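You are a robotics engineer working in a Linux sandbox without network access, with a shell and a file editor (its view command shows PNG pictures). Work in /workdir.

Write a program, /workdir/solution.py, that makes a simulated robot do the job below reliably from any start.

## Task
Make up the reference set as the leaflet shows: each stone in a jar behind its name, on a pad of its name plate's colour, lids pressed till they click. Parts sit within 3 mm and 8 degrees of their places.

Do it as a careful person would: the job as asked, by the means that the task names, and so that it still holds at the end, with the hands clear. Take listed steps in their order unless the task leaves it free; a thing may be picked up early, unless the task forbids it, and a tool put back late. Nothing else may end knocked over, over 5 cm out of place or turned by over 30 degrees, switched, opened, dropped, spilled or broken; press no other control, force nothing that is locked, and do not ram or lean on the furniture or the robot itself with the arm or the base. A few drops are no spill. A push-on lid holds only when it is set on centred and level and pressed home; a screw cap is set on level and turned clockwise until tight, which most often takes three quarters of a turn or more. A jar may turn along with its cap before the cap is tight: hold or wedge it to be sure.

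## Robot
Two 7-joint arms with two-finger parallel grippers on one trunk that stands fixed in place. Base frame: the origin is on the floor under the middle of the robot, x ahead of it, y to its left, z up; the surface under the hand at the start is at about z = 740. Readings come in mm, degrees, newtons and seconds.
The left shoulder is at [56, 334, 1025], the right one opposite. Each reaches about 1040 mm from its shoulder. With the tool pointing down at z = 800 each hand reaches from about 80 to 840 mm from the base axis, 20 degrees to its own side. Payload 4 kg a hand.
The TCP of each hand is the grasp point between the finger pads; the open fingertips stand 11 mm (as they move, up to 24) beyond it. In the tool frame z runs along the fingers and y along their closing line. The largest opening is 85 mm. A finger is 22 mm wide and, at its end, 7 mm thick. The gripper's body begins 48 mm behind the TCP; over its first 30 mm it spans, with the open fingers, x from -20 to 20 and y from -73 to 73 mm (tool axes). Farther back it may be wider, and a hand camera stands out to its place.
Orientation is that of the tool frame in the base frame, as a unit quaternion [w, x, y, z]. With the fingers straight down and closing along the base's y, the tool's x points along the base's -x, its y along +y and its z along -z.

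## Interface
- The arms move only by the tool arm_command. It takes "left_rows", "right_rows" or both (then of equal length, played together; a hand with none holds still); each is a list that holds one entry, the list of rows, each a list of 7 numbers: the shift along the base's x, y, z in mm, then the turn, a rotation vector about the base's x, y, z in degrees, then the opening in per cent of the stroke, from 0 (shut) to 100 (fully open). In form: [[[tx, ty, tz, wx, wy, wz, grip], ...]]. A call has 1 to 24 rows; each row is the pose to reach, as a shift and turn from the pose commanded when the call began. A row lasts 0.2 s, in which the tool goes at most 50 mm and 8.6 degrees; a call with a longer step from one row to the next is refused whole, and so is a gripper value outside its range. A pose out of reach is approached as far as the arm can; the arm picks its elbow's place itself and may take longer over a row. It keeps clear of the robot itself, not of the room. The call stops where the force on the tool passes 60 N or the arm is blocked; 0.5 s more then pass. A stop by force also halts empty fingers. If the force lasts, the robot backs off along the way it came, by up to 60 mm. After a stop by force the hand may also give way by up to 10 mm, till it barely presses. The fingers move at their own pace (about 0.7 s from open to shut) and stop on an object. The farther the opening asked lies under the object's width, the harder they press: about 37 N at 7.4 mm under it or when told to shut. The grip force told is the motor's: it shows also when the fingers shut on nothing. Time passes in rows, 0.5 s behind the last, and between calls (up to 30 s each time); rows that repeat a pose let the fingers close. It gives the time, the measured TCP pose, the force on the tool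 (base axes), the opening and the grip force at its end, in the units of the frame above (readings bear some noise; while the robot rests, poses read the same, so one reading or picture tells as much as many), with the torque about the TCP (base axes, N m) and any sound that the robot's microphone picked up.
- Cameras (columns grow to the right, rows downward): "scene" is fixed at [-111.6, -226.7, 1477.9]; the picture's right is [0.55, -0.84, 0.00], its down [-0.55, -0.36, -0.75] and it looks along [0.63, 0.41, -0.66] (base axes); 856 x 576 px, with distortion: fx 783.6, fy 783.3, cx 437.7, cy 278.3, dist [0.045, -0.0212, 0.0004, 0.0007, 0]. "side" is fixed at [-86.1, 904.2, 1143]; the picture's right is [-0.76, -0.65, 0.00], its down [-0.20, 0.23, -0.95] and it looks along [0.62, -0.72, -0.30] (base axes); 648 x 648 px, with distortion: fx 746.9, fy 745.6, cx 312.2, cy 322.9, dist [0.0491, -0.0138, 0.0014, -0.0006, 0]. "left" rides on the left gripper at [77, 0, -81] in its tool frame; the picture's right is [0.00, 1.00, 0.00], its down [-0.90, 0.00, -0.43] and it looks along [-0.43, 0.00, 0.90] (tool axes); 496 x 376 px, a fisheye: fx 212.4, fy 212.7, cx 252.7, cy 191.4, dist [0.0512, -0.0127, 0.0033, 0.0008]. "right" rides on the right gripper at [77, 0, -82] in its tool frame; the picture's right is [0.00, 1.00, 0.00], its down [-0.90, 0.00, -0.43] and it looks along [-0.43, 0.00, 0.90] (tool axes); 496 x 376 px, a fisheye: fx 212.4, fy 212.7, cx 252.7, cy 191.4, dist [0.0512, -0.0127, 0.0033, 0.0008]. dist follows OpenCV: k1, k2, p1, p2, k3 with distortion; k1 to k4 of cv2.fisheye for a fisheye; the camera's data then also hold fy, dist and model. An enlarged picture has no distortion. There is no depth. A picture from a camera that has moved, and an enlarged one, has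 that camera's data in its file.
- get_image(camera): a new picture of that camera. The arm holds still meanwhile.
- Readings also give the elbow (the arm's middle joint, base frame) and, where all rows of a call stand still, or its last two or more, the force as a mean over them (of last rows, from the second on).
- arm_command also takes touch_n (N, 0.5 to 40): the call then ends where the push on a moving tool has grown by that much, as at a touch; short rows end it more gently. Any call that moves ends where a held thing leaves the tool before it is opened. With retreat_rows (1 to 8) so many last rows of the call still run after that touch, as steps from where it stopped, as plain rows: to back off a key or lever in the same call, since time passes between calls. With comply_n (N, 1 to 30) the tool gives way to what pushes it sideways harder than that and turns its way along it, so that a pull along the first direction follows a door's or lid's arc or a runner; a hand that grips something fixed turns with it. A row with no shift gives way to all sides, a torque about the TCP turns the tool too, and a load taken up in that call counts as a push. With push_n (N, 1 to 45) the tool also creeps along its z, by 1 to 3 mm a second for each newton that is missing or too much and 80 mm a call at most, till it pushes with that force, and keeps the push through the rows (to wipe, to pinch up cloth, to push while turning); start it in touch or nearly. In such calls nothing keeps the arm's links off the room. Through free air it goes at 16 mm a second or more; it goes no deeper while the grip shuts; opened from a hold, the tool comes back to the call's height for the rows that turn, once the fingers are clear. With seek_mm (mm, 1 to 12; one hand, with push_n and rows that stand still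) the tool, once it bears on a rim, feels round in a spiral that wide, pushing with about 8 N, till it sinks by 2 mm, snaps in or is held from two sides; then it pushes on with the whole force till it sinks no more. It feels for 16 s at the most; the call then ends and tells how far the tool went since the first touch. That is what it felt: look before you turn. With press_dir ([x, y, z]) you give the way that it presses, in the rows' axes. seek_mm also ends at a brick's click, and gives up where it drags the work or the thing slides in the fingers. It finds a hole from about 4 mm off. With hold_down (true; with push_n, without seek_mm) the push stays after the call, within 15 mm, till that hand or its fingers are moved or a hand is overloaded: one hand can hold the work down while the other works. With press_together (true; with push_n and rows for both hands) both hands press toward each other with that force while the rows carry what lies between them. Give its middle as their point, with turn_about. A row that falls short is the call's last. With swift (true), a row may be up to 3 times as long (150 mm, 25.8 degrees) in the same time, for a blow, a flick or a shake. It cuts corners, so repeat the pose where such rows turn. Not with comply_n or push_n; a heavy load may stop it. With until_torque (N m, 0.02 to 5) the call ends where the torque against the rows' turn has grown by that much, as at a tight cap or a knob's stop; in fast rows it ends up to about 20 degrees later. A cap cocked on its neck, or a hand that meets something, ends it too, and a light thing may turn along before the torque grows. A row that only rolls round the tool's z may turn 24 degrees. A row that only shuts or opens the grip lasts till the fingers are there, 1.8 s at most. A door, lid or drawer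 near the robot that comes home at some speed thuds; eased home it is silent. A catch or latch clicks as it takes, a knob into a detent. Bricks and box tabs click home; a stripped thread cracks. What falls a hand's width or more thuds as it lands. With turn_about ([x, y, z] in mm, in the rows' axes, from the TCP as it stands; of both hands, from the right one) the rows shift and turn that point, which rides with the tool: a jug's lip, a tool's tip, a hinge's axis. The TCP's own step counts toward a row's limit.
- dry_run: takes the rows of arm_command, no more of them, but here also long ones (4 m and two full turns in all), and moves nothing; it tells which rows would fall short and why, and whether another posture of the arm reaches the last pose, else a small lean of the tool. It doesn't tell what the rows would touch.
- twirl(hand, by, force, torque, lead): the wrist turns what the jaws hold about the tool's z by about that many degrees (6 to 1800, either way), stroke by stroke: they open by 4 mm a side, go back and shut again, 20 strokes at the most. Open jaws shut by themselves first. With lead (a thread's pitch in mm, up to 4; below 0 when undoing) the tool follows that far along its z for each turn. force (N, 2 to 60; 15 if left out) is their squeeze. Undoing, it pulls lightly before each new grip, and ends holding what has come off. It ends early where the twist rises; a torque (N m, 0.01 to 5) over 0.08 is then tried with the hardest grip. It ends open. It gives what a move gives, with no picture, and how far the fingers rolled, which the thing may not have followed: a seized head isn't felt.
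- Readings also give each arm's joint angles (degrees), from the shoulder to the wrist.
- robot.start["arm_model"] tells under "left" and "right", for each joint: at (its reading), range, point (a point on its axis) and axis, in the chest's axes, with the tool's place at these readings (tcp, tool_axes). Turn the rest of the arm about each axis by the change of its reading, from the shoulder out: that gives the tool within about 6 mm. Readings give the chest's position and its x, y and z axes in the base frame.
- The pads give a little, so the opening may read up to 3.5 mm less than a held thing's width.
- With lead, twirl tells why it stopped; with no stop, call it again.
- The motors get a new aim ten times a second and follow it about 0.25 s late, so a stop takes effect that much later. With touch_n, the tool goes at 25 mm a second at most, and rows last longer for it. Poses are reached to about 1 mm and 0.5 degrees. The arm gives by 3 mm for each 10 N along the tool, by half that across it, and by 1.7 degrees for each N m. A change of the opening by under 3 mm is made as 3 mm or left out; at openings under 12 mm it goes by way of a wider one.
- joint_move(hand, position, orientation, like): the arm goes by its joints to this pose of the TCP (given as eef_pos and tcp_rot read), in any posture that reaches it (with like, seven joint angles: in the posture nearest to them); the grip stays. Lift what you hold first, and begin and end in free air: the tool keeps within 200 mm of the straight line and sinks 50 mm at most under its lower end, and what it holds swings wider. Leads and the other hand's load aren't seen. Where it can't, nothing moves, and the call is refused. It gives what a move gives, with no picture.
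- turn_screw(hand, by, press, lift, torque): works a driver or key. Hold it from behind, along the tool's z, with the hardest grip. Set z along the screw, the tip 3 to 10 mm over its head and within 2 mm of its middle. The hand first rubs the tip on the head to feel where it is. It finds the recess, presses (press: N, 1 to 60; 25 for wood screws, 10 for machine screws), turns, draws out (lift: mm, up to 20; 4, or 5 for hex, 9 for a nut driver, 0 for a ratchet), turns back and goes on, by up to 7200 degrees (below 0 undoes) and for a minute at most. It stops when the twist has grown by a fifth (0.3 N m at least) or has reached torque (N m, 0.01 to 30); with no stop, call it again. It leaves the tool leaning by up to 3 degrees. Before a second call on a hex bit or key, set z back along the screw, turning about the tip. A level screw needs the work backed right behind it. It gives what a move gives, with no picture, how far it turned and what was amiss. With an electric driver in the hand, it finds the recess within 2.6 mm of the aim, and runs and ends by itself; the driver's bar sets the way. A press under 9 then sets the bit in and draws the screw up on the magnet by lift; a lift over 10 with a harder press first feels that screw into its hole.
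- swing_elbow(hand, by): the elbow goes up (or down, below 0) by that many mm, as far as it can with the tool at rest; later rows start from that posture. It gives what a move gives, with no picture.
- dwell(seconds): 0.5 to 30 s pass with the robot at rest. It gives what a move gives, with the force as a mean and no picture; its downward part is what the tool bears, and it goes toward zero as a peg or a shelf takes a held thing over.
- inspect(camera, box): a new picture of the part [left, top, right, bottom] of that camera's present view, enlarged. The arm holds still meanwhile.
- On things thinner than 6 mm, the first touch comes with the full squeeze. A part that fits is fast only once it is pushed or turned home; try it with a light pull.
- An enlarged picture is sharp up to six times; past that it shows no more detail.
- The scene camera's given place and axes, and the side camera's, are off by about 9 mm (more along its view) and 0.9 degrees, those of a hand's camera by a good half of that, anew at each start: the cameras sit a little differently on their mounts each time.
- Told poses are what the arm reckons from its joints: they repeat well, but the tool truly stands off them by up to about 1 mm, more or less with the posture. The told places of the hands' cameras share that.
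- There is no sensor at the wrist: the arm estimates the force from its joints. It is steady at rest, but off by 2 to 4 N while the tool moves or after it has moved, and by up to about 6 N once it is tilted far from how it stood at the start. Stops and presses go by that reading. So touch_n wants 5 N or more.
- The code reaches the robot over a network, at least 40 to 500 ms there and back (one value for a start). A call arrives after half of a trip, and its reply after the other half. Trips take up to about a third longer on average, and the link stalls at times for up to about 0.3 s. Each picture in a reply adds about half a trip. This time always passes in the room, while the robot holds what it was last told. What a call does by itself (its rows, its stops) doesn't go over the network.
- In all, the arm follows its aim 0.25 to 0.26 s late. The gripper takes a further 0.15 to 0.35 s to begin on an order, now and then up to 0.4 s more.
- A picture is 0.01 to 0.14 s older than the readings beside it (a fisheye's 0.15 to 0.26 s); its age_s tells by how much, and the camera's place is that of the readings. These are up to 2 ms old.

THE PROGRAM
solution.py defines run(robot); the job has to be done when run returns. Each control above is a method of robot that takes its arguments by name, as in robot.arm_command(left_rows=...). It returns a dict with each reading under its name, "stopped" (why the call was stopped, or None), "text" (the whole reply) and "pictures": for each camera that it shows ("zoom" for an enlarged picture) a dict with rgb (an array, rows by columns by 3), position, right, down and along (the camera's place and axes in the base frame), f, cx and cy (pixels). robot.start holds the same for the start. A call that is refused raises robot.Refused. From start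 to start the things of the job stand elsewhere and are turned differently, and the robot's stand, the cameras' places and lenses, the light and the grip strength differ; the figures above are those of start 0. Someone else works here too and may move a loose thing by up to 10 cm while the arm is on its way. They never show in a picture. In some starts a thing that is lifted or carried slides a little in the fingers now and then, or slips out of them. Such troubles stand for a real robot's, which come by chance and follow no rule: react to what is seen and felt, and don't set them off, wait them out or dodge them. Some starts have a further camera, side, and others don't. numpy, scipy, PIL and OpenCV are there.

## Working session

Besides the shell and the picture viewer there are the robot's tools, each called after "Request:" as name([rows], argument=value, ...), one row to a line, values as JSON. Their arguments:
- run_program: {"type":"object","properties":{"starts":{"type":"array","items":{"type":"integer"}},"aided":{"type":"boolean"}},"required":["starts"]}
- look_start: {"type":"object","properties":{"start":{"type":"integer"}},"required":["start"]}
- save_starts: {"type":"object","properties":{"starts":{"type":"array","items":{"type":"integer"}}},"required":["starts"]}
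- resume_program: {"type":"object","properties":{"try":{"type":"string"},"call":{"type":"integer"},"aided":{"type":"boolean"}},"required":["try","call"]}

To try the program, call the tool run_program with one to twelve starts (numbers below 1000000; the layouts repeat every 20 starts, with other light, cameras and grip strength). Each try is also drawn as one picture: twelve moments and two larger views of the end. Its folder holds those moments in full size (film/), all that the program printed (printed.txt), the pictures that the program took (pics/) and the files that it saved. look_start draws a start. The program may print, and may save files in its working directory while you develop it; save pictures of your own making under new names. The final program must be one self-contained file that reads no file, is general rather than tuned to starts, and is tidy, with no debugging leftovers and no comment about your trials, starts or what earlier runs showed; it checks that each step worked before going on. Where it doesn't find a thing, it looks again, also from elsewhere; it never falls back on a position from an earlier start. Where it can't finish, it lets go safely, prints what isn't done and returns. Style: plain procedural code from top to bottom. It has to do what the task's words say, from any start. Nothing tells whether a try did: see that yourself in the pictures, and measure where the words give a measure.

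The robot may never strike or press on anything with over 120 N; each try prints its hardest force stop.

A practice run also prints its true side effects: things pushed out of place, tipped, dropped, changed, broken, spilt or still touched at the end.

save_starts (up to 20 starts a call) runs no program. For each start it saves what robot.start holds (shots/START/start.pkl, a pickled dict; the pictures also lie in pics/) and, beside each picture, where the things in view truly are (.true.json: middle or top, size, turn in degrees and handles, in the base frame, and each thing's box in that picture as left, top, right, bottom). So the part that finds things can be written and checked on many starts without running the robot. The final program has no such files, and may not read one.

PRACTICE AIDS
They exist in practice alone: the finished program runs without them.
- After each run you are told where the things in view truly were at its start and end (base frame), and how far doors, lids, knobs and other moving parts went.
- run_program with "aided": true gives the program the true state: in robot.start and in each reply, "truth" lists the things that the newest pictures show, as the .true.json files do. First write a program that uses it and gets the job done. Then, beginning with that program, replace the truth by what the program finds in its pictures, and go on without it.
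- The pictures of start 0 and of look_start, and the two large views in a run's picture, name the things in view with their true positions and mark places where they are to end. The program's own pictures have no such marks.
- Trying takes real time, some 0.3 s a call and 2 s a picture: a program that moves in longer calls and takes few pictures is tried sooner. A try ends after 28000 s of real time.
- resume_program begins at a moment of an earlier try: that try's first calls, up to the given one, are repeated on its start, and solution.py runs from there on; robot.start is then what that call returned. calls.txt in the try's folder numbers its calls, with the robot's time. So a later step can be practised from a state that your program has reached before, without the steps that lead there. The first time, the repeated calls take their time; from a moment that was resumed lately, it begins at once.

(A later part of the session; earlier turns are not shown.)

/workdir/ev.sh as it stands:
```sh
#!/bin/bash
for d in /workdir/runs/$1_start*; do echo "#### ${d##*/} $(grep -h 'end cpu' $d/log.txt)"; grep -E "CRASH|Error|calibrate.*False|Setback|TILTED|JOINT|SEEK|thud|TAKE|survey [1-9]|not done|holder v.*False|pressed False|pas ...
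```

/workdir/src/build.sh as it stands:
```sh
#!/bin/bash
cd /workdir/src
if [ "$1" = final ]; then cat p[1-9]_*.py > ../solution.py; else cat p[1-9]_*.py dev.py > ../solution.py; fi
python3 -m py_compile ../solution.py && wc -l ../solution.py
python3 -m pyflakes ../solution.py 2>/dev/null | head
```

View /workdir/runs/021_start23/film.png

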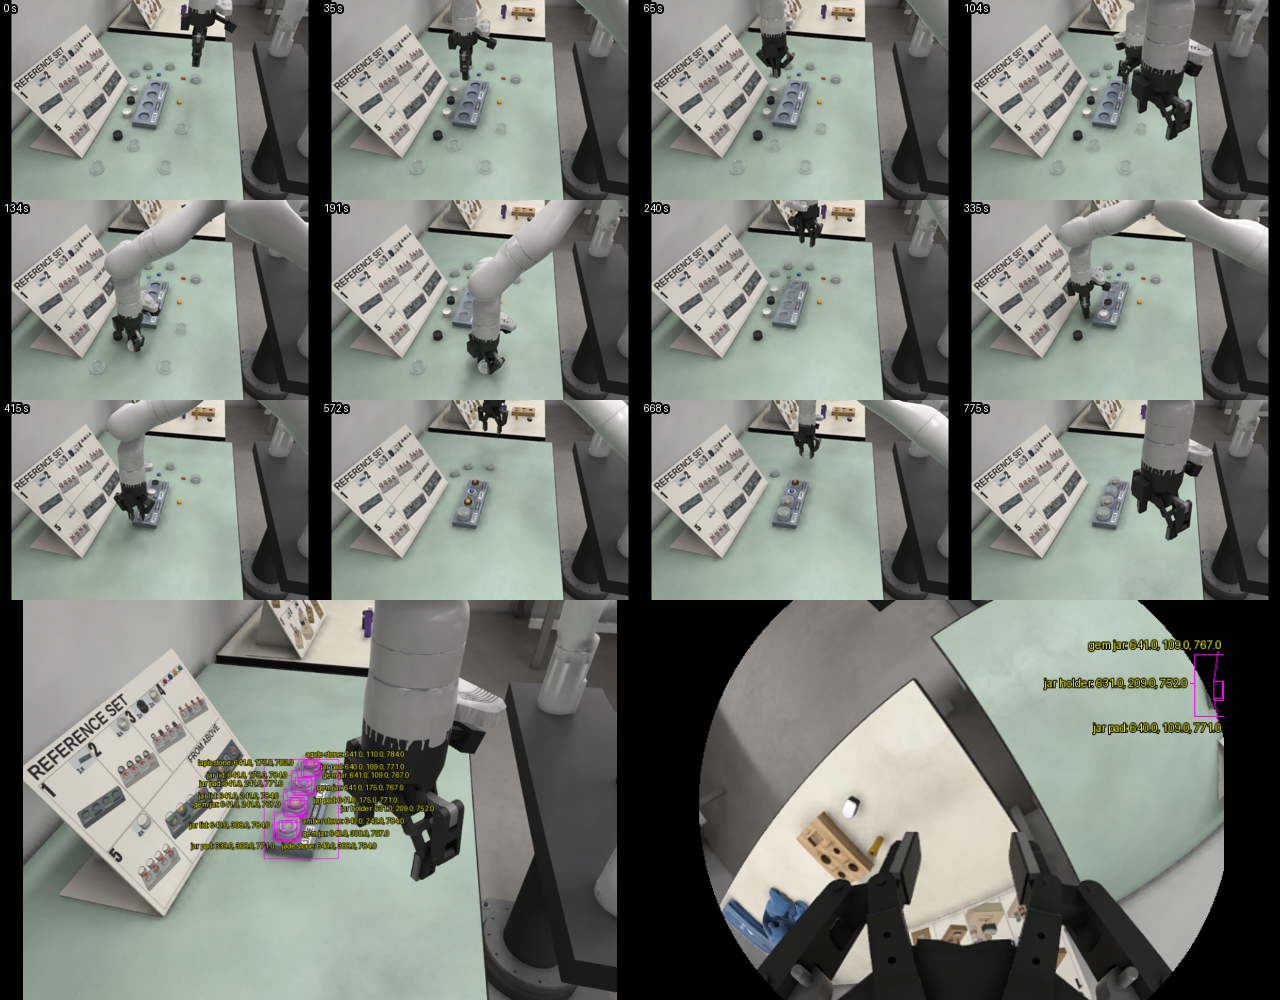

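```bash
cd /workdir/src; ./build.sh
```

```text
1375 ../solution.py
```

Request:
run_program(starts=[24,27,21,30,31,32,33,34,35,36,38,39], aided=true)

```text
start 24: the program ran to its end; ended at 774 s after 538 calls; force stops 0; side effects: none; picture: runs/022_start24/film.png
truly, at the start (base frame, mm): jar holder middle [460.0, 191.0, 752.0], turned 13.0 degrees; gem jar middle [510.0, 338.0, 751.0], turned -82.0 degrees; jar pad middle [645.0, 162.0, 751.0], turned -175.0 degrees; jade stone middle [638.0, -80.0, 746.0], turned -113.0 degrees; gem jar middle [465.0, 441.0, 751.0], turned -72.0 degrees; jar pad middle [650.0, 268.0, 751.0], turned -33.0 degrees; amber stone middle [508.0, 52.0, 746.0], turned -66.0 degrees; gem jar middle [662.0, 342.0, 751.0], turned -74.0 degrees; jar pad middle [675.0, 21.0, 751.0], turned 25.0 degrees; lapis stone middle [465.0, -51.0, 745.0], turned -56.0 degrees; gem jar middle [656.0, 444.0, 751.0], turned -114.0 degrees; jar pad middle [675.0, 89.0, 751.0], turned -101.0 degrees; agate stone middle [594.0, -36.0, 746.0], turned 18.0 degrees; jar lid middle [494.0, -174.0, 752.0], turned -81.0 degrees; jar lid middle [617.0, -204.0, 752.0], turned -73.0 degrees; jar lid middle [695.0, -160.0, 752.0], turned -102.0 degrees
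truly, at the end (base frame, mm): jar holder middle [367.0, 206.0, 752.0], turned 13.0 degrees; gem jar middle [268.0, 194.0, 767.0], turned 20.0 degrees; jar pad middle [269.0, 194.0, 771.0], turned -82.0 degrees; jade stone middle [269.0, 195.0, 784.0], turned 12.0 degrees; gem jar middle [333.0, 209.0, 767.0], turned 31.0 degrees; jar pad middle [333.0, 209.0, 771.0], turned 61.0 degrees; amber stone middle [333.0, 209.0, 784.0], turned 12.0 degrees; gem jar middle [397.0, 223.0, 767.0], turned -132.0 degrees; jar pad middle [397.0, 222.0, 771.0], turned -20.0 degrees; lapis stone middle [397.0, 223.0, 783.0], turned 143.0 degrees; gem jar middle [462.0, 237.0, 767.0], turned -111.0 degrees; jar pad middle [462.0, 237.0, 771.0], turned -117.0 degrees; agate stone middle [461.0, 237.0, 784.0], turned 13.0 degrees; jar lid middle [462.0, 237.0, 784.0], turned -68.0 degrees; jar lid middle [268.0, 194.0, 784.0], turned 130.0 degrees; jar lid middle [333.0, 209.0, 784.0], turned 140.0 degrees
[4, 4, 4, 4] setbacks 0

start 27: the program ran to its end; ended at 719 s after 492 calls; force stops 0; side effects: none; picture: runs/022_start27/film.png
truly, at the start (base frame, mm): jar holder middle [373.0, 182.0, 752.0], turned -171.0 degrees; gem jar middle [393.0, 342.0, 751.0], turned -108.0 degrees; jar pad middle [581.0, 135.0, 751.0], turned -120.0 degrees; jade stone middle [616.0, -37.0, 746.0], turned -107.0 degrees; gem jar middle [472.0, 383.0, 751.0], turned -77.0 degrees; jar pad middle [553.0, 245.0, 751.0], turned -86.0 degrees; amber stone middle [443.0, 76.0, 746.0], turned -46.0 degrees; gem jar middle [581.0, 330.0, 751.0], turned -87.0 degrees; jar pad middle [632.0, 78.0, 751.0], turned -76.0 degrees; lapis stone middle [470.0, 2.0, 745.0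], turned -9.0 degrees; gem jar middle [561.0, 394.0, 751.0], turned -82.0 degrees; jar pad middle [610.0, 197.0, 751.0], turned -47.0 degrees; agate stone middle [349.0, -15.0, 746.0], turned 12.0 degrees; jar lid middle [482.0, -195.0, 752.0], turned -87.0 degrees; jar lid middle [570.0, -244.0, 752.0], turned -109.0 degrees; jar lid middle [656.0, -150.0, 752.0], turned -60.0 degrees
truly, at the end (base frame, mm): jar holder middle [373.0, 182.0, 752.0], turned -171.0 degrees; gem jar middle [473.0, 187.0, 767.0], turned -148.0 degrees; jar pad middle [474.0, 187.0, 771.0], turned -125.0 degrees; jade stone middle [474.0, 187.0, 784.0], turned -171.0 degrees; gem jar middle [408.0, 178.0, 767.0], turned -108.0 degrees; jar pad middle [277.0, 157.0, 771.0], turned -99.0 degrees; amber stone middle [408.0, 178.0, 784.0], turned -171.0 degrees; gem jar middle [342.0, 168.0, 767.0], turned 71.0 degrees; jar pad middle [342.0, 168.0, 771.0], turned 126.0 degrees; lapis stone middle [343.0, 167.0, 783.0], turned -146.0 degrees; gem jar middle [277.0, 157.0, 767.0], turned -93.0 degrees; jar pad middle [407.0, 177.0, 771.0], turned -56.0 degrees; agate stone middle [277.0, 157.0, 784.0], turned 9.0 degrees; jar lid middle [277.0, 157.0, 784.0], turned -87.0 degrees; jar lid middle [408.0, 178.0, 784.0], turned -110.0 degrees; jar lid middle [473.0, 187.0, 784.0], turned -61.0 degrees
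[4, 4, 4, 4] setbacks 1

start 21: the program ran to its end; ended at 676 s after 476 calls; force stops 0; side effects: none; picture: runs/022_start21/film.png
truly, at the start (base frame, mm): jar holder middle [494.0, 128.0, 752.0], turned 159.0 degrees; gem jar middle [456.0, 316.0, 751.0], turned -118.0 degrees; jar pad middle [599.0, 284.0, 751.0], turned -92.0 degrees; jade stone middle [633.0, -81.0, 746.0], turned -156.0 degrees; gem jar middle [549.0, 378.0, 751.0], turned -112.0 degrees; jar pad middle [681.0, 273.0, 751.0], turned 16.0 degrees; amber stone middle [424.0, -10.0, 746.0], turned -76.0 degrees; gem jar middle [624.0, 385.0, 751.0], turned -117.0 degrees; jar pad middle [698.0, 84.0, 751.0], turned -105.0 degrees; lapis stone middle [623.0, -38.0, 745.0], turned 151.0 degrees; gem jar middle [573.0, 501.0, 751.0], turned -97.0 degrees; jar pad middle [700.0, 139.0, 751.0], turned 15.0 degrees; agate stone middle [485.0, -40.0, 746.0], turned 38.0 degrees; jar lid middle [477.0, -155.0, 752.0], turned -113.0 degrees; jar lid middle [605.0, -163.0, 752.0], turned -75.0 degrees; jar lid middle [717.0, -100.0, 752.0], turned -110.0 degrees
truly, at the end (base frame, mm): jar holder middle [494.0, 128.0, 752.0], turned 159.0 degrees; gem jar middle [583.0, 83.0, 767.0], turned 81.0 degrees; jar pad middle [459.0, 130.0, 771.0], turned 109.0 degrees; jade stone middle [583.0, 83.0, 784.0], turned 160.0 degrees; gem jar middle [521.0, 106.0, 767.0], turned -3.0 degrees; jar pad middle [398.0, 155.0, 771.0], turned 18.0 degrees; amber stone middle [520.0, 107.0, 784.0], turned -21.0 degrees; gem jar middle [459.0, 130.0, 767.0], turned 52.0 degrees; jar pad middle [582.0, 83.0, 771.0], turned -95.0 degrees; lapis stone middle [459.0, 130.0, 783.0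], turned -162.0 degrees; gem jar middle [398.0, 154.0, 767.0], turned -98.0 degrees; jar pad middle [520.0, 106.0, 771.0], turned 124.0 degrees; agate stone middle [397.0, 155.0, 784.0], turned -20.0 degrees; jar lid middle [398.0, 154.0, 784.0], turned -115.0 degrees; jar lid middle [521.0, 106.0, 784.0], turned -105.0 degrees; jar lid middle [459.0, 130.0, 784.0], turned 179.0 degrees
[4, 4, 4, 4] setbacks 0

start 30: the program ran to its end; ended at 706 s after 504 calls; force stops 0; side effects: none; picture: runs/022_start30/film.png
truly, at the start (base frame, mm): jar holder middle [437.0, 204.0, 752.0], turned 9.0 degrees; gem jar middle [437.0, 342.0, 751.0], turned -68.0 degrees; jar pad middle [634.0, 234.0, 751.0], turned -100.0 degrees; jade stone middle [436.0, -40.0, 746.0], turned -141.0 degrees; gem jar middle [491.0, 453.0, 751.0], turned -84.0 degrees; jar pad middle [555.0, 356.0, 751.0], turned -112.0 degrees; amber stone middle [455.0, 38.0, 746.0], turned -44.0 degrees; gem jar middle [636.0, 390.0, 751.0], turned -108.0 degrees; jar pad middle [602.0, 5.0, 751.0], turned 128.0 degrees; lapis stone middle [612.0, -48.0, 745.0], turned 74.0 degrees; gem jar middle [611.0, 480.0, 751.0], turned -67.0 degrees; jar pad middle [638.0, 144.0, 751.0], turned -72.0 degrees; agate stone middle [468.0, -89.0, 746.0], turned -8.0 degrees; jar lid middle [428.0, -183.0, 752.0], turned -89.0 degrees; jar lid middle [538.0, -189.0, 752.0], turned -91.0 degrees; jar lid middle [633.0, -117.0, 752.0], turned -108.0 degrees
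truly, at the end (base frame, mm): jar holder middle [437.0, 204.0, 752.0], turned 9.0 degrees; gem jar middle [338.0, 198.0, 767.0], turned 31.0 degrees; jar pad middle [338.0, 198.0, 771.0], turned -6.0 degrees; jade stone middle [337.0, 198.0, 784.0], turned 9.0 degrees; gem jar middle [402.0, 208.0, 767.0], turned -44.0 degrees; jar pad middle [533.0, 230.0, 771.0], turned -112.0 degrees; amber stone middle [402.0, 208.0, 784.0], turned 10.0 degrees; gem jar middle [467.0, 218.0, 767.0], turned 152.0 degrees; jar pad middle [468.0, 219.0, 771.0], turned 48.0 degrees; lapis stone middle [468.0, 219.0, 783.0], turned -46.0 degrees; gem jar middle [533.0, 229.0, 767.0], turned -67.0 degrees; jar pad middle [403.0, 208.0, 771.0], turned -45.0 degrees; agate stone middle [533.0, 229.0, 784.0], turned 10.0 degrees; jar lid middle [467.0, 218.0, 784.0], turned 140.0 degrees; jar lid middle [533.0, 229.0, 784.0], turned -111.0 degrees; jar lid middle [338.0, 198.0, 784.0], turned 82.0 degrees
[4, 4, 4, 4] setbacks 2

start 31: the program ran to its end; ended at 797 s after 545 calls; force stops 0; side effects: none; picture: runs/022_start31/film.png
truly, at the start (base frame, mm): jar holder middle [413.0, 92.0, 752.0], turned -162.0 degrees; gem jar middle [470.0, 270.0, 751.0], turned -92.0 degrees; jar pad middle [616.0, 171.0, 751.0], turned -89.0 degrees; jade stone middle [576.0, -113.0, 746.0], turned -113.0 degrees; gem jar middle [361.0, 335.0, 751.0], turned -56.0 degrees; jar pad middle [608.0, 240.0, 751.0], turned -20.0 degrees; amber stone middle [465.0, -51.0, 746.0], turned -47.0 degrees; gem jar middle [536.0, 277.0, 751.0], turned -78.0 degrees; jar pad middle [534.0, -55.0, 751.0], turned -125.0 degrees; lapis stone middle [629.0, -86.0, 745.0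], turned -17.0 degrees; gem jar middle [556.0, 429.0, 751.0], turned -62.0 degrees; jar pad middle [617.0, 31.0, 751.0], turned -80.0 degrees; agate stone middle [420.0, -84.0, 746.0], turned -96.0 degrees; jar lid middle [413.0, -215.0, 752.0], turned -53.0 degrees; jar lid middle [515.0, -225.0, 752.0], turned -100.0 degrees; jar lid middle [685.0, -134.0, 752.0], turned -105.0 degrees
truly, at the end (base frame, mm): jar holder middle [413.0, 92.0, 752.0], turned -162.0 degrees; gem jar middle [511.0, 112.0, 767.0], turned -134.0 degrees; jar pad middle [511.0, 113.0, 771.0], turned 161.0 degrees; jade stone middle [511.0, 113.0, 784.0], turned -163.0 degrees; gem jar middle [385.0, 73.0, 767.0], turned 141.0 degrees; jar pad middle [448.0, 92.0, 771.0], turned -45.0 degrees; amber stone middle [447.0, 91.0, 784.0], turned -161.0 degrees; gem jar middle [448.0, 92.0, 767.0], turned -100.0 degrees; jar pad middle [386.0, 73.0, 771.0], turned 84.0 degrees; lapis stone middle [385.0, 72.0, 783.0], turned 114.0 degrees; gem jar middle [322.0, 52.0, 767.0], turned -63.0 degrees; jar pad middle [323.0, 52.0, 771.0], turned 22.0 degrees; agate stone middle [323.0, 53.0, 784.0], turned 18.0 degrees; jar lid middle [385.0, 73.0, 784.0], turned -156.0 degrees; jar lid middle [322.0, 52.0, 784.0], turned -103.0 degrees; jar lid middle [511.0, 112.0, 784.0], turned -58.0 degrees
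[4, 4, 4, 4] setbacks 2

start 32: the program ran to its end; ended at 48 s after 39 calls; force stops 0; side effects: none; picture: runs/022_start32/film.png
truly, at the start (base frame, mm): jar holder middle [454.0, 204.0, 752.0], turned -20.0 degrees; gem jar middle [449.0, 343.0, 751.0], turned -99.0 degrees; jar pad middle [663.0, 219.0, 751.0], turned -86.0 degrees; jade stone middle [487.0, 26.0, 746.0], turned -145.0 degrees; gem jar middle [546.0, 371.0, 751.0], turned -104.0 degrees; jar pad middle [666.0, 290.0, 751.0], turned -86.0 degrees; amber stone middle [533.0, 81.0, 746.0], turned -105.0 degrees; gem jar middle [637.0, 371.0, 751.0], turned -81.0 degrees; jar pad middle [668.0, 57.0, 751.0], turned -64.0 degrees; lapis stone middle [581.0, -25.0, 745.0], turned -9.0 degrees; gem jar middle [610.0, 508.0, 751.0], turned -64.0 degrees; jar pad middle [679.0, 161.0, 751.0], turned -88.0 degrees; agate stone middle [532.0, -57.0, 746.0], turned 10.0 degrees; jar lid middle [459.0, -43.0, 752.0], turned -55.0 degrees; jar lid middle [627.0, -159.0, 752.0], turned -14.0 degrees; jar lid middle [729.0, -79.0, 752.0], turned -73.0 degrees
truly, at the end (base frame, mm): jar holder middle [454.0, 204.0, 752.0], turned -20.0 degrees; gem jar middle [449.0, 343.0, 751.0], turned -99.0 degrees; jar pad middle [663.0, 219.0, 751.0], turned -86.0 degrees; jade stone middle [487.0, 26.0, 746.0], turned -145.0 degrees; gem jar middle [546.0, 371.0, 751.0], turned -104.0 degrees; jar pad middle [666.0, 290.0, 751.0], turned -86.0 degrees; amber stone middle [533.0, 81.0, 746.0], turned -105.0 degrees; gem jar middle [637.0, 371.0, 751.0], turned -81.0 degrees; jar pad middle [668.0, 57.0, 751.0], turned -64.0 degrees; lapis stone middle [581.0, -25.0, 745.0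], turned -9.0 degrees; gem jar middle [610.0, 508.0, 751.0], turned -64.0 degrees; jar pad middle [679.0, 161.0, 751.0], turned -88.0 degrees; agate stone middle [532.0, -57.0, 746.0], turned 10.0 degrees; jar lid middle [459.0, -43.0, 752.0], turned -55.0 degrees; jar lid middle [627.0, -159.0, 752.0], turned -14.0 degrees; jar lid middle [729.0, -79.0, 752.0], turned -73.0 degrees
[0, 0, 0, 0] setbacks 5

start 33: the program ran to its end; ended at 683 s after 507 calls; force stops 0; side effects: none; picture: runs/022_start33/film.png
truly, at the start (base frame, mm): jar holder middle [444.0, 146.0, 752.0], turned -81.0 degrees; gem jar middle [460.0, 329.0, 751.0], turned -94.0 degrees; jar pad middle [548.0, 152.0, 751.0], turned -120.0 degrees; jade stone middle [621.0, -12.0, 746.0], turned -132.0 degrees; gem jar middle [393.0, 376.0, 751.0], turned -77.0 degrees; jar pad middle [635.0, 203.0, 751.0], turned -78.0 degrees; amber stone middle [427.0, -33.0, 746.0], turned 145.0 degrees; gem jar middle [565.0, 255.0, 751.0], turned -66.0 degrees; jar pad middle [576.0, 82.0, 751.0], turned -92.0 degrees; lapis stone middle [575.0, 28.0, 745.0], turned -25.0 degrees; gem jar middle [607.0, 433.0, 751.0], turned -51.0 degrees; jar pad middle [643.0, 129.0, 751.0], turned 87.0 degrees; agate stone middle [476.0, -120.0, 746.0], turned -33.0 degrees; jar lid middle [498.0, -235.0, 752.0], turned -54.0 degrees; jar lid middle [570.0, -195.0, 752.0], turned -90.0 degrees; jar lid middle [678.0, -154.0, 752.0], turned -120.0 degrees
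truly, at the end (base frame, mm): jar holder middle [444.0, 146.0, 752.0], turned -81.0 degrees; gem jar middle [438.0, 245.0, 767.0], turned -92.0 degrees; jar pad middle [439.0, 246.0, 771.0], turned -131.0 degrees; jade stone middle [439.0, 246.0, 784.0], turned -81.0 degrees; gem jar middle [459.0, 114.0, 767.0], turned -79.0 degrees; jar pad middle [450.0, 180.0, 771.0], turned -58.0 degrees; amber stone middle [449.0, 180.0, 784.0], turned 99.0 degrees; gem jar middle [449.0, 180.0, 767.0], turned -57.0 degrees; jar pad middle [459.0, 114.0, 771.0], turned 57.0 degrees; lapis stone middle [459.0, 115.0, 783.0], turned -138.0 degrees; gem jar middle [470.0, 50.0, 767.0], turned -53.0 degrees; jar pad middle [470.0, 49.0, 771.0], turned 75.0 degrees; agate stone middle [470.0, 49.0, 784.0], turned -81.0 degrees; jar lid middle [470.0, 50.0, 784.0], turned -55.0 degrees; jar lid middle [438.0, 245.0, 784.0], turned -101.0 degrees; jar lid middle [449.0, 180.0, 784.0], turned -111.0 degrees
[4, 4, 4, 4] setbacks 1

start 34: the program ran to its end; ended at 674 s after 478 calls; force stops 0; side effects: none; picture: runs/022_start34/film.png
truly, at the start (base frame, mm): jar holder middle [397.0, 163.0, 752.0], turned -10.0 degrees; gem jar middle [474.0, 297.0, 751.0], turned -105.0 degrees; jar pad middle [645.0, 162.0, 751.0], turned -97.0 degrees; jade stone middle [475.0, 2.0, 746.0], turned -89.0 degrees; gem jar middle [387.0, 377.0, 751.0], turned -103.0 degrees; jar pad middle [587.0, 243.0, 751.0], turned -110.0 degrees; amber stone middle [529.0, 20.0, 746.0], turned -98.0 degrees; gem jar middle [660.0, 308.0, 751.0], turned -107.0 degrees; jar pad middle [594.0, 37.0, 751.0], turned -132.0 degrees; lapis stone middle [600.0, -22.0, 745.0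], turned -20.0 degrees; gem jar middle [492.0, 448.0, 751.0], turned -103.0 degrees; jar pad middle [584.0, 130.0, 751.0], turned -120.0 degrees; agate stone middle [364.0, -95.0, 746.0], turned 22.0 degrees; jar lid middle [416.0, -183.0, 752.0], turned -107.0 degrees; jar lid middle [485.0, -187.0, 752.0], turned -91.0 degrees; jar lid middle [561.0, -181.0, 752.0], turned -123.0 degrees
truly, at the end (base frame, mm): jar holder middle [397.0, 163.0, 752.0], turned -10.0 degrees; gem jar middle [497.0, 156.0, 767.0], turned -136.0 degrees; jar pad middle [302.0, 190.0, 771.0], turned 2.0 degrees; jade stone middle [301.0, 190.0, 784.0], turned -10.0 degrees; gem jar middle [302.0, 190.0, 767.0], turned -24.0 degrees; jar pad middle [366.0, 179.0, 771.0], turned -79.0 degrees; amber stone middle [365.0, 179.0, 784.0], turned -10.0 degrees; gem jar middle [432.0, 167.0, 767.0], turned 163.0 degrees; jar pad middle [432.0, 167.0, 771.0], turned 148.0 degrees; lapis stone middle [432.0, 167.0, 783.0], turned -153.0 degrees; gem jar middle [366.0, 179.0, 767.0], turned -63.0 degrees; jar pad middle [497.0, 156.0, 771.0], turned -121.0 degrees; agate stone middle [497.0, 156.0, 784.0], turned 170.0 degrees; jar lid middle [302.0, 190.0, 784.0], turned -147.0 degrees; jar lid middle [432.0, 167.0, 784.0], turned 169.0 degrees; jar lid middle [497.0, 156.0, 784.0], turned 177.0 degrees
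[4, 4, 4, 4] setbacks 1

start 35: the program ran to its end; ended at 692 s after 494 calls; force stops 0; side effects: none; picture: runs/022_start35/film.png
truly, at the start (base frame, mm): jar holder middle [408.0, 165.0, 752.0], turned 91.0 degrees; gem jar middle [425.0, 377.0, 751.0], turned 155.0 degrees; jar pad middle [510.0, 305.0, 751.0], turned -53.0 degrees; jade stone middle [553.0, -113.0, 746.0], turned -133.0 degrees; gem jar middle [452.0, 460.0, 751.0], turned -125.0 degrees; jar pad middle [638.0, 229.0, 751.0], turned -94.0 degrees; amber stone middle [491.0, -34.0, 746.0], turned -118.0 degrees; gem jar middle [619.0, 370.0, 751.0], turned -118.0 degrees; jar pad middle [537.0, 176.0, 751.0], turned -75.0 degrees; lapis stone middle [660.0, 36.0, 745.0], turned -34.0 degrees; gem jar middle [544.0, 495.0, 751.0], turned -70.0 degrees; jar pad middle [640.0, 152.0, 751.0], turned -77.0 degrees; agate stone middle [498.0, -96.0, 746.0], turned 55.0 degrees; jar lid middle [416.0, -64.0, 752.0], turned -105.0 degrees; jar lid middle [639.0, -174.0, 752.0], turned -1.0 degrees; jar lid middle [615.0, -100.0, 752.0], turned -56.0 degrees
truly, at the end (base frame, mm): jar holder middle [408.0, 165.0, 752.0], turned 91.0 degrees; gem jar middle [400.0, 66.0, 767.0], turned -24.0 degrees; jar pad middle [400.0, 66.0, 771.0], turned 38.0 degrees; jade stone middle [399.0, 66.0, 784.0], turned -89.0 degrees; gem jar middle [397.0, 264.0, 767.0], turned -124.0 degrees; jar pad middle [397.0, 265.0, 771.0], turned -96.0 degrees; amber stone middle [399.0, 133.0, 784.0], turned -91.0 degrees; gem jar middle [399.0, 133.0, 767.0], turned -107.0 degrees; jar pad middle [397.0, 198.0, 771.0], turned -153.0 degrees; lapis stone middle [397.0, 197.0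, 783.0], turned 15.0 degrees; gem jar middle [398.0, 198.0, 767.0], turned -169.0 degrees; jar pad middle [400.0, 132.0, 771.0], turned -80.0 degrees; agate stone middle [397.0, 265.0, 784.0], turned 91.0 degrees; jar lid middle [398.0, 198.0, 784.0], turned -105.0 degrees; jar lid middle [400.0, 66.0, 784.0], turned -100.0 degrees; jar lid middle [397.0, 264.0, 784.0], turned -55.0 degrees
[4, 4, 4, 4] setbacks 2

start 36: the program ran to its end; ended at 721 s after 478 calls; force stops 0; side effects: none; picture: runs/022_start36/film.png
truly, at the start (base frame, mm): jar holder middle [442.0, 102.0, 752.0], turned 4.0 degrees; gem jar middle [480.0, 222.0, 751.0], turned -76.0 degrees; jar pad middle [619.0, 172.0, 751.0], turned -70.0 degrees; jade stone middle [494.0, -57.0, 746.0], turned -88.0 degrees; gem jar middle [493.0, 392.0, 751.0], turned -44.0 degrees; jar pad middle [695.0, 152.0, 751.0], turned -116.0 degrees; amber stone middle [539.0, -113.0, 746.0], turned -83.0 degrees; gem jar middle [629.0, 284.0, 751.0], turned -110.0 degrees; jar pad middle [677.0, 21.0, 751.0], turned -109.0 degrees; lapis stone middle [636.0, -141.0, 745.0], turned -15.0 degrees; gem jar middle [683.0, 392.0, 751.0], turned -116.0 degrees; jar pad middle [682.0, 93.0, 751.0], turned -109.0 degrees; agate stone middle [634.0, -181.0, 746.0], turned -25.0 degrees; jar lid middle [403.0, -201.0, 752.0], turned 40.0 degrees; jar lid middle [526.0, -236.0, 752.0], turned -64.0 degrees; jar lid middle [682.0, -244.0, 752.0], turned 132.0 degrees
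truly, at the end (base frame, mm): jar holder middle [442.0, 102.0, 752.0], turned 4.0 degrees; gem jar middle [541.0, 120.0, 767.0], turned -71.0 degrees; jar pad middle [343.0, 105.0, 771.0], turned 24.0 degrees; jade stone middle [343.0, 105.0, 784.0], turned 4.0 degrees; gem jar middle [343.0, 105.0, 767.0], turned 50.0 degrees; jar pad middle [541.0, 121.0, 771.0], turned -100.0 degrees; amber stone middle [409.0, 110.0, 784.0], turned 6.0 degrees; gem jar middle [409.0, 110.0, 767.0], turned -95.0 degrees; jar pad middle [475.0, 116.0, 771.0], turned 177.0 degrees; lapis stone middle [474.0, 115.0, 783.0], turned 97.0 degrees; gem jar middle [475.0, 115.0, 767.0], turned 149.0 degrees; jar pad middle [408.0, 109.0, 771.0], turned -95.0 degrees; agate stone middle [541.0, 121.0, 784.0], turned 4.0 degrees; jar lid middle [541.0, 120.0, 784.0], turned 64.0 degrees; jar lid middle [343.0, 105.0, 784.0], turned 120.0 degrees; jar lid middle [409.0, 110.0, 784.0], turned 126.0 degrees
[4, 4, 4, 4] setbacks 0

start 38: the program ran to its end; ended at 633 s after 476 calls; force stops 0; side effects: none; picture: runs/022_start38/film.png
truly, at the start (base frame, mm): jar holder middle [450.0, 80.0, 752.0], turned 84.0 degrees; gem jar middle [591.0, 212.0, 751.0], turned -95.0 degrees; jar pad middle [585.0, 127.0, 751.0], turned -86.0 degrees; jade stone middle [475.0, -116.0, 746.0], turned -139.0 degrees; gem jar middle [537.0, 295.0, 751.0], turned -113.0 degrees; jar pad middle [665.0, 155.0, 751.0], turned 91.0 degrees; amber stone middle [516.0, -98.0, 746.0], turned -93.0 degrees; gem jar middle [660.0, 278.0, 751.0], turned -81.0 degrees; jar pad middle [583.0, -88.0, 751.0], turned -97.0 degrees; lapis stone middle [687.0, -98.0, 745.0], turned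 -45.0 degrees; gem jar middle [713.0, 381.0, 751.0], turned -127.0 degrees; jar pad middle [688.0, 67.0, 751.0], turned -146.0 degrees; agate stone middle [529.0, -205.0, 746.0], turned -63.0 degrees; jar lid middle [544.0, -287.0, 752.0], turned -91.0 degrees; jar lid middle [616.0, -271.0, 752.0], turned -76.0 degrees; jar lid middle [748.0, -180.0, 752.0], turned -75.0 degrees
truly, at the end (base frame, mm): jar holder middle [450.0, 80.0, 752.0], turned 84.0 degrees; gem jar middle [430.0, -17.0, 767.0], turned 79.0 degrees; jar pad middle [444.0, 114.0, 771.0], turned -164.0 degrees; jade stone middle [429.0, -17.0, 784.0], turned -95.0 degrees; gem jar middle [437.0, 49.0, 767.0], turned -100.0 degrees; jar pad middle [437.0, 48.0, 771.0], turned 88.0 degrees; amber stone middle [436.0, 48.0, 784.0], turned -95.0 degrees; gem jar middle [444.0, 114.0, 767.0], turned -177.0 degrees; jar pad middle [430.0, -17.0, 771.0], turned 1.0 degrees; lapis stone middle [443.0, 115.0, 783.0], turned 139.0 degrees; gem jar middle [450.0, 179.0, 767.0], turned -133.0 degrees; jar pad middle [450.0, 178.0, 771.0], turned -40.0 degrees; agate stone middle [450.0, 179.0, 784.0], turned 84.0 degrees; jar lid middle [430.0, -17.0, 784.0], turned -107.0 degrees; jar lid middle [437.0, 49.0, 784.0], turned -77.0 degrees; jar lid middle [444.0, 114.0, 784.0], turned -122.0 degrees
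[4, 4, 4, 4] setbacks 0

start 39: the program ran to its end; ended at 607 s after 472 calls; force stops 0; side effects: none; picture: runs/022_start39/film.png
truly, at the start (base frame, mm): jar holder middle [510.0, 141.0, 752.0], turned -88.0 degrees; gem jar middle [481.0, 334.0, 751.0], turned -100.0 degrees; jar pad middle [626.0, 172.0, 751.0], turned -107.0 degrees; jade stone middle [418.0, -58.0, 746.0], turned -113.0 degrees; gem jar middle [378.0, 382.0, 751.0], turned -53.0 degrees; jar pad middle [627.0, 257.0, 751.0], turned -106.0 degrees; amber stone middle [585.0, -88.0, 746.0], turned -95.0 degrees; gem jar middle [621.0, 329.0, 751.0], turned -84.0 degrees; jar pad middle [640.0, 54.0, 751.0], turned -9.0 degrees; lapis stone middle [549.0, -39.0, 745.0], turned -7.0 degrees; gem jar middle [556.0, 401.0, 751.0], turned -96.0 degrees; jar pad middle [628.0, 109.0, 751.0], turned -80.0 degrees; agate stone middle [496.0, -127.0, 746.0], turned -58.0 degrees; jar lid middle [381.0, -148.0, 752.0], turned -60.0 degrees; jar lid middle [471.0, -198.0, 752.0], turned -143.0 degrees; jar lid middle [649.0, -178.0, 752.0], turned -107.0 degrees
truly, at the end (base frame, mm): jar holder middle [510.0, 141.0, 752.0], turned -88.0 degrees; gem jar middle [518.0, 240.0, 767.0], turned -98.0 degrees; jar pad middle [517.0, 240.0, 771.0], turned -115.0 degrees; jade stone middle [517.0, 240.0, 784.0], turned -88.0 degrees; gem jar middle [524.0, 43.0, 767.0], turned -51.0 degrees; jar pad middle [524.0, 43.0, 771.0], turned -115.0 degrees; amber stone middle [520.0, 173.0, 784.0], turned -89.0 degrees; gem jar middle [519.0, 174.0, 767.0], turned -73.0 degrees; jar pad middle [521.0, 107.0, 771.0], turned -68.0 degrees; lapis stone middle [522.0, 106.0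, 783.0], turned -107.0 degrees; gem jar middle [521.0, 108.0, 767.0], turned -94.0 degrees; jar pad middle [520.0, 173.0, 771.0], turned -100.0 degrees; agate stone middle [524.0, 43.0, 784.0], turned -88.0 degrees; jar lid middle [521.0, 108.0, 784.0], turned -58.0 degrees; jar lid middle [524.0, 43.0, 784.0], turned -141.0 degrees; jar lid middle [519.0, 174.0, 784.0], turned -125.0 degrees
[4, 4, 4, 4] setbacks 0
```

```bash
cd /workdir; ./ev.sh 022 170 14; cut -c1-420 runs/022_start32/log.txt | head -24
```

```text
#### 022_start21 675.6 #476 end cpu 21
#### 022_start24 774.2 #538 end cpu 30
3.8 #3 JOINT MOVE {'hand': 'left', 'position': [450.0, 560.0, 1030.0], 'orientation': [5.660422177630505e-17, -0.38138305664385436, 0.9244170942301914, 2.3352976978396498
108.5 #73 calibrate right False [0. 0. 0. 0. 0. 0.] [460.57 191.31  12.9 ]
437.2 #306 survey 1
703.6 #488 survey 2
#### 022_start27 718.8 #492 end cpu 22
3.7 #3 JOINT MOVE {'hand': 'left', 'position': [450.0, 560.0, 1030.0], 'orientation': [5.660422177630505e-17, -0.38138305664385436, 0.9244170942301914, 2.3352976978396498
303.3 #203 : the fingers did not get a steady hold of the black pad
#### 022_start30 705.8 #504 end cpu 23
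281.2 #200 : the black pad is not where it was seen
299.9 #212 : the fingers did not get a steady hold of the black pad
#### 022_start31 796.8 #545 end cpu 24
373.9 #249 : the left hand was stopped: stopped in row 4 (left hand): the held thing left the tool; the commanded pose is now the measured one
484.3 #329  TAKE OUT [448.48  93.02   2.77]
558.3 #381 : the left hand was stopped: stopped in row 4 (left hand): the held thing left the tool; the commanded pose is now the measured one
#### 022_start32 47.8 #39 end cpu 2
40.5 #31 : the left hand fell short
40.5 #31 survey 1
42.6 #33 : the left hand fell short
47.8 #39 PRINT JADE: not done, lacks jar, white pad, jade, lid
47.8 #39 PRINT AMBER: not done, lacks jar, black pad, amber, lid
47.8 #39 PRINT LAPIS: not done, lacks jar, white pad, lapis, lid
47.8 #39 PRINT AGATE: not done, lacks jar, black pad, agate, lid
#### 022_start33 683.4 #507 end cpu 25
132.6 #88 : the jar is not where it was seen
295.7 #224 survey 1
#### 022_start34 674.1 #478 end cpu 22
138.0 #88 : the jar is not where it was seen
#### 022_start35 692.2 #494 end cpu 23
195.5 #128 : the jar is not where it was seen
301.6 #207 : the fingers did not get a steady hold of the black pad
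#### 022_start36 721.1 #478 end cpu 21
349.5 #231    TILTED [('jar pad', [474.0, 114.0, 782.0], 6)]
#### 022_start38 633.1 #476 end cpu 21
#### 022_start39 607.4 #472 end cpu 21
0.0 #0 survey 0
29.8 #23 find_holder left [448. 204.   0.] True [457.2  197.85 339.15] ([454.0, 204.0, 752.0], -20.0, 0)
40.5 #31    GO FAILED left [442.75 301.24 860.02  81.25   0.     0.  ] [450.8  272.2  860.1   62.1    0.12  -0.2 ] [50.7, 88.4, 120.8, 113.6, -75.1, 117.3, -175.3] ['left hand out of reach, approached as far as the arm can: row 1 (row 1: joint 6, 7 at its end (1 is at the shoulder); short by 9.0 mm and 6.0 degrees)', "left joints allow a turn about the tool's z of: [360.0, 0.0]"]
40.5 #31 PRINT Setback: the left hand fell short
40.5 #31  recover ('left', array([450.8 , 272.2 , 860.1 ,  62.1 ,   0.12,  -0.2 ]), None)
40.5 #31 survey 1
42.6 #33    GO FAILED left [ 453.16  271.83 1030.     62.1     0.02   -0.04] [449.4  274.7  935.2   61.85   0.08  -0.35] [50.7, 78.5, 124.4, 107.8, -66.6, 117.9, -175.4] ['left hand out of reach, approached as far as the arm can: row 1 (row 1: joint 6, 7 at its end (1 is at the shoulder); short by 19.0 mm and 0.0 degrees)', "left joints allow a turn about the tool's z of: [360.0, 0.0]"]
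42.6 #33 PRINT Setback: the left hand fell short
42.6 #33  recover ('left', array([449.4 , 274.7 , 935.2 ,  61.85,   0.08,  -0.35]), None)
44.3 #35    GO FAILED left [ 453.51  274.08 1030.     62.05    0.03   -0.1 ] [448.2  276.   956.3   61.34   0.17  -0.96] [50.9, 75.5, 125.0, 106.3, -64.5, 117.8, -175.2] ['left hand out of reach, approached as far as the arm can: row 1 (row 1: joint 6, 7 at its end (1 is at the shoulder); short by 18.0 mm and 0.0 degrees)', "left joints allow a turn about the tool's z of: [360.0, 0.0]"]
44.3 #35 PRINT Setback: the left hand fell short
44.3 #35  recover ('left', array([448.2 , 276.  , 956.3 ,  61.34,   0.17,  -0.96]), None)
44.3 #35  recover ('left', array([448.2 , 276.  , 956.3 ,  61.34,   0.17,  -0.96]), None)
46.1 #37    GO FAILED left [ 453.68  275.19 1030.     61.91    0.06   -0.27] [448.   279.1  978.1   60.92   0.17  -0.96] [50.9, 72.4, 125.4, 103.9, -62.3, 117.8, -175.5] ['left hand out of reach, approached as far as the arm can: row 1 (row 1: joint 6, 7 at its end (1 is at the shoulder); short by 21.0 mm and 0.0 degrees)', "left joints allow a turn about the tool's z of: [360.0, 0.0]"]
46.1 #37 PRINT Setback: the left hand fell short
46.1 #37  recover ('left', array([448.  , 279.1 , 978.1 ,  60.92,   0.17,  -0.96]), None)
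46.1 #37  recover ('left', array([448.  , 279.1 , 978.1 ,  60.92,   0.17,  -0.96]), None)
47.8 #39    GO FAILED left [ 454.11  278.24 1030.     61.71    0.08   -0.41] [448.1  280.   991.5   60.26   0.14  -1.38] [50.9, 70.8, 126.0, 102.8, -61.5, 118.2, -175.2] ['left hand out of reach, approached as far as the arm can: row 1 (row 1: joint 6, 7 at its end (1 is at the shoulder); short by 17.0 mm and 0.0 degrees)', "left joints allow a turn about the tool's z of: [360.0, 0.0]"]
47.8 #39 PRINT Setback: the left hand fell short
47.8 #39 PRINT JADE: not done, lacks jar, white pad, jade, lid
47.8 #39 PRINT AMBER: not done, lacks jar, black pad, amber, lid
47.8 #39 PRINT LAPIS: not done, lacks jar, white pad, lapis, lid
47.8 #39 PRINT AGATE: not done, lacks jar, black pad, agate, lid
47.8 #39 joints (array([   4.6,   27.1,   48.3,   46.1,  -75.4,   60.1, -175.5]), array([  60.4,   88.6,  126. ,  113.6,  -20.6,  118.2, -159.9])) (array([-46. ,  24.4, -53.6,  26.2,  15.7,  76.6, 122.7]), array([ 20.8,  55.7, -39.6,  89.3,  33.1, 103.2, 151.5]))
```

```bash
cd /workdir; for s in 27 30 35; do grep -B6 -A4 "steady hold" runs/022_start$s/log.txt | cut -c1-250; echo; done; grep -B8 -A9 "Setback" runs/022_start31/log.txt | cut -c1-250; grep -B12 -A10 "TAKE OUT" runs/022_start31/log.txt | cut -c1-200
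```

```text
285.8 #190    holder v58 True 2 [-0.44 -0.22 -0.  ]
285.8 #191    measure v59 [ 0.9  -0.07  0.  ] score 0.37 (array([ 1.2 , -0.55,  0.  ]), -124.0, 0)
285.8 #191 == black pad 1
285.8 #191  pick left black pad [553.2  247.18] 0
293.3 #197    measure v61 [0.   0.11 0.  ] score 0.50 (array([ 0.47, -0.53,  0.  ]), -86.0, 0)
297.5 #199    lower short -0.1 h32.3 gap 46.0/0.1 F[-1.1, 0.1, 1.1]
303.3 #203 PRINT Setback: the fingers did not get a steady hold of the black pad
303.3 #203  recover ('left', array([552.3 , 245.3 , 772.4 ,   9.87,  -0.02,   0.23]), None)
307.8 #207  look_round v62 [552.3 245.3] aga[349,-16] amb[440,77] bla[610,198] bla[630,282] jad[613,-35] lap[469,0] lid[482,-195] lid[569,-244] lid[655,-150] lid[553,5] whi[633,77]
307.8 #207 == black pad 1
307.8 #207  pick left black pad [609.84 198.22] 0

281.2 #200  recover ('left', array([529.  , 429.8 , 949.5 , 110.11,   0.  ,   0.  ]), None)
281.2 #200 == black pad 1
281.2 #200  pick left black pad [639.33 142.91] 0
287.6 #205    measure v64 [-1.07  1.17  0.  ] score 0.48 (array([-0.28,  0.78,  0.  ]), -72.0, 0)
291.6 #207    lower short -0.3 h32.1 gap 45.6/0.1 F[0.8, 1.9, 0.6]
293.5 #209    stopped stopped in row 3 (left hand): the held thing left the tool; the commanded pose is now the measured one
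299.9 #212 PRINT Setback: the fingers did not get a steady hold of the black pad
299.9 #212  recover ('left', array([637.3 , 144.1 , 772.  , 109.95,   0.  ,   0.  ]), None)
304.3 #216  look_round v65 [637.3 144.1] aga[467,-88] amb[455,40] bla[637,143] bla[630,372] jad[435,-40] lap[612,-48] lid[428,-183] lid[633,-117] lid[551,85] whi[602,-1]
304.3 #216 == black pad 1
304.3 #216  pick left black pad [637.31 142.88] 0

279.7 #193 == black pad 1
279.7 #193  pick left black pad [640.98 153.  ] 0
288.1 #199    measure v62 [-1.2   0.39  0.  ] score 0.51 (array([-0.59,  0.37,  0.  ]), -77.0, 0)
292.2 #201    lower short 0.0 h32.4 gap 45.7/0.1 F[0.0, 2.6, 0.5]
293.6 #203    stopped stopped in row 3 (left hand): the held thing left the tool; the commanded pose is now the measured one
295.6 #204    stopped stopped in row 3 (left hand): the held thing left the tool; the commanded pose is now the measured one
301.6 #207 PRINT Setback: the fingers did not get a steady hold of the black pad
301.6 #207  recover ('left', array([639.4 , 151.5 , 772.8 , 219.88,   0.39,   0.26]), None)
306.1 #211  look_round v63 [639.4 151.5] aga[497,-95] amb[489,-33] bla[641,152] bla[639,230] jad[549,-111] lap[661,38] lid[416,-64] lid[614,-100] lid[639,-173] lid[568,103] whi[533,178]
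306.1 #211 == black pad 1
306.1 #211  pick left black pad [641.48 151.57] 0

353.6 #237    measure v71 [ 0.6  -0.18  0.  ] score 0.34 (array([ 1.15, -0.15,  0.  ]), 84.0, 0)
353.6 #237 == black pad 3
353.6 #237  pick left black pad [618.34  30.44] 0
363.3 #243    measure v73 [-1.89 -1.45  0.  ] score 0.51 (array([-1.39, -1.33,  0.  ]), -80.0, 0)
367.3 #245    lower short -0.2 h32.2 gap 46.5/0.0 F[-0.4, 0.0, -0.2]
371.7 #248  grip h33.1 gap 27.6/2.9 F[-0.1, -0.1, 1.1] [-0.31  0.  ]
371.7 #249    stopped stopped in row 4 (left hand): the held thing left the tool; the commanded pose is now the measured one
373.9 #249    GO FAILED left [616.53  31.14 827.1  120.    -0.06   0.03] [616.5   31.1  827.   120.    -0.1    0.06] [33.5, 55.3, 12.5, 59.3, -11.1, 66.6, 38.2] ["left joints allow a turn about the tool's z of: [160.0, -240.0]", 'stopped in row 4 (le
373.9 #249 PRINT Setback: the left hand was stopped: stopped in row 4 (left hand): the held thing left the tool; the commanded pose is now the measured one
373.9 #249  recover ('left', array([616.5 ,  31.1 , 827.  , 120.  ,  -0.1 ,   0.06]), 'black pad')
381.3 #255     truth [('jar pad', [511.0, 112.0, 771.0], 0), ('jar pad', [617.0, 30.0, 751.0], 0)]
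381.3 #255  look_round v74 [616.5  31.1] aga[421,-82] amb[466,-50] bla[616,30] jad[576,-112] lap[628,-84] lid[413,-215] lid[515,-224] lid[617,-30] lid[684,-133]
381.3 #255 == black pad 3
386.0 #258    holder v75 True 3 [0.   0.21 0.02]
386.0 #259     truth [('jar pad', [448.0, 93.0, 771.0], 0), ('jar pad', [386.0, 72.0, 771.0], 0)]
386.0 #259    measure v76 None score 0.17 None
386.0 #260    holder v77 True 3 [-0.13  0.11  0.01]
386.0 #261     truth [('jar pad', [448.0, 93.0, 771.0], 0), ('jar pad', [386.0, 72.0, 771.0], 0)]
--
536.0 #367 == agate 3
536.0 #367  pick left agate [420.32 -85.28] 0
543.9 #373    measure v110 [-1.17 -0.39 82.38] score 0.07 (array([-0.97, -0.25,  0.  ]), -96.0, 0)
548.5 #375    measure v111 [-0.2   0.49 83.85] score 0.10 (array([0.21, 0.14, 0.  ]), -96.0, 0)
552.8 #377    lower short -0.4 h25.9 gap 28.3/0.0 F[-1.7, 0.4, -0.4]
555.6 #379  grip h26.0 gap 16.1/17.8 F[-1.7, 0.4, -0.4] [-0.23  0.  ]
557.1 #381    stopped stopped in row 4 (left hand): the held thing left the tool; the commanded pose is now the measured one
558.3 #381    GO FAILED left [321.75  51.99 829.02 197.82   0.     0.  ] [400.3  -56.5  830.   106.83   0.32   0.05] [54.0, 40.8, 9.3, 89.9, -8.3, 49.8, 31.6] ["left joints allow a turn about the tool's z of: [200.0, -250.0]", 'stopped in row 4 (left
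558.3 #381 PRINT Setback: the left hand was stopped: stopped in row 4 (left hand): the held thing left the tool; the commanded pose is now the measured one
558.3 #381  recover ('left', array([400.3 , -56.5 , 830.  , 106.83,   0.32,   0.05]), 'agate')
565.9 #387     truth [('jar pad', [448.0, 93.0, 771.0], 0), ('jar pad', [386.0, 72.0, 771.0], 0), ('jar pad', [322.0, 51.0, 771.0], 0), ('agate sto', [416.0, -72.0, 746.0], 0)]
565.9 #387  look_round v112 [400.3 -56.5] aga[415,-72] lid[413,-215] lid[514,-224] lid[685,-134] lid[618,-30]
565.9 #387 == agate 3
569.7 #390    holder v113 True 3 [ 0.06  0.15 -0.  ]
569.7 #391     truth [('jar pad', [448.0, 93.0, 771.0], 0), ('jar pad', [386.0, 72.0, 771.0], 0), ('jar pad', [322.0, 51.0, 771.0], 0)]
569.7 #391    measure v114 None score inf None
571.8 #393    holder v115 True 3 [0.29 0.21 0.02]
571.8 #394     truth [('jar pad', [448.0, 93.0, 771.0], 0), ('jar pad', [386.0, 72.0, 771.0], 0), ('jar pad', [322.0, 51.0, 771.0], 0)]
450.9 #306  pick left amber [467.75 -51.96] 0
459.1 #312    measure v93 [ -1.29   0.87 136.84] score 0.07 (array([-1.32,  0.28, -0.5 ]), -47.0, 0)
463.5 #314    measure v94 [  0.09  -0.41 -46.  ] score 0.06 (array([-0.03, -0.6 , -0.5 ]), -47.0, 0)
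467.8 #316    lower short 0.1 h26.2 gap 29.7/0.0 F[1.5, 0.5, -0.2]
470.7 #318  grip h26.4 gap 18.9/17.3 F[1.4, 0.5, -0.2] [0.2 0. ]
476.3 #321    holder v95 True 2 [0.23 0.14 0.07]
476.3 #321  hold [0.2 0. ] h88.3 gap 18.5/17.1 F[-2.2, 0.5, 0.8]
479.6 #323    lower short -0.4 h66.0 gap 18.5/17.5 F[-0.9, 1.2, 0.9]
479.6 #324    holder v96 True 2 [-0.04  0.33 -0.04]
484.3 #328    holder v97 True 3 [-0.17 -0.39 -0.07]
484.3 #329     truth [('jar pad', [510.0, 112.0, 771.0], 0), ('jar pad', [448.0, 93.0, 771.0], 0), ('jar pad', [386.0, 72.0, 771.0], 0), ('jar pad', [322.0, 51.0, 771.0], 0)]
484.3 #329    measure v98 [0.76 0.79 2.77] score 0.04 (array([ 0.28,  0.77, -0.5 ]), -176.0, 0)
484.3 #329  TAKE OUT [448.48  93.02   2.77]
491.5 #333    lower short -0.0 h66.1 gap 27.6/0.1 F[-2.5, 1.1, -0.3]
494.5 #335  grip h66.2 gap 18.9/17.2 F[-2.3, 1.5, -1.0] [-0.22  0.  ]
497.2 #338    holder v99 True 2 [-0.03  0.13  0.05]
497.2 #338  hold [-0.22  0.  ] h90.6 gap 18.9/17.3 F[-1.5, -1.1, -0.4]
500.5 #340    lower short -0.2 h68.0 gap 18.9/16.9 F[-0.7, -0.5, 0.5]
500.5 #341    holder v100 True 2 [-0.   -0.12  0.01]
505.2 #345    holder v101 True 3 [ 0.03 -0.04 -0.05]
505.2 #346     truth [('jar pad', [510.0, 112.0, 771.0], 0), ('jar pad', [448.0, 93.0, 771.0], 0), ('jar pad', [386.0, 72.0, 771.0], 0), ('jar pad', [322.0, 51.0, 771.0], 0)]
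505.2 #346    measure v102 [ 0.23 -0.1  18.58] score 0.04 (array([ 0.28, -0.2 , -0.5 ]), -161.0, 0)
505.2 #346 == lapis 2
```

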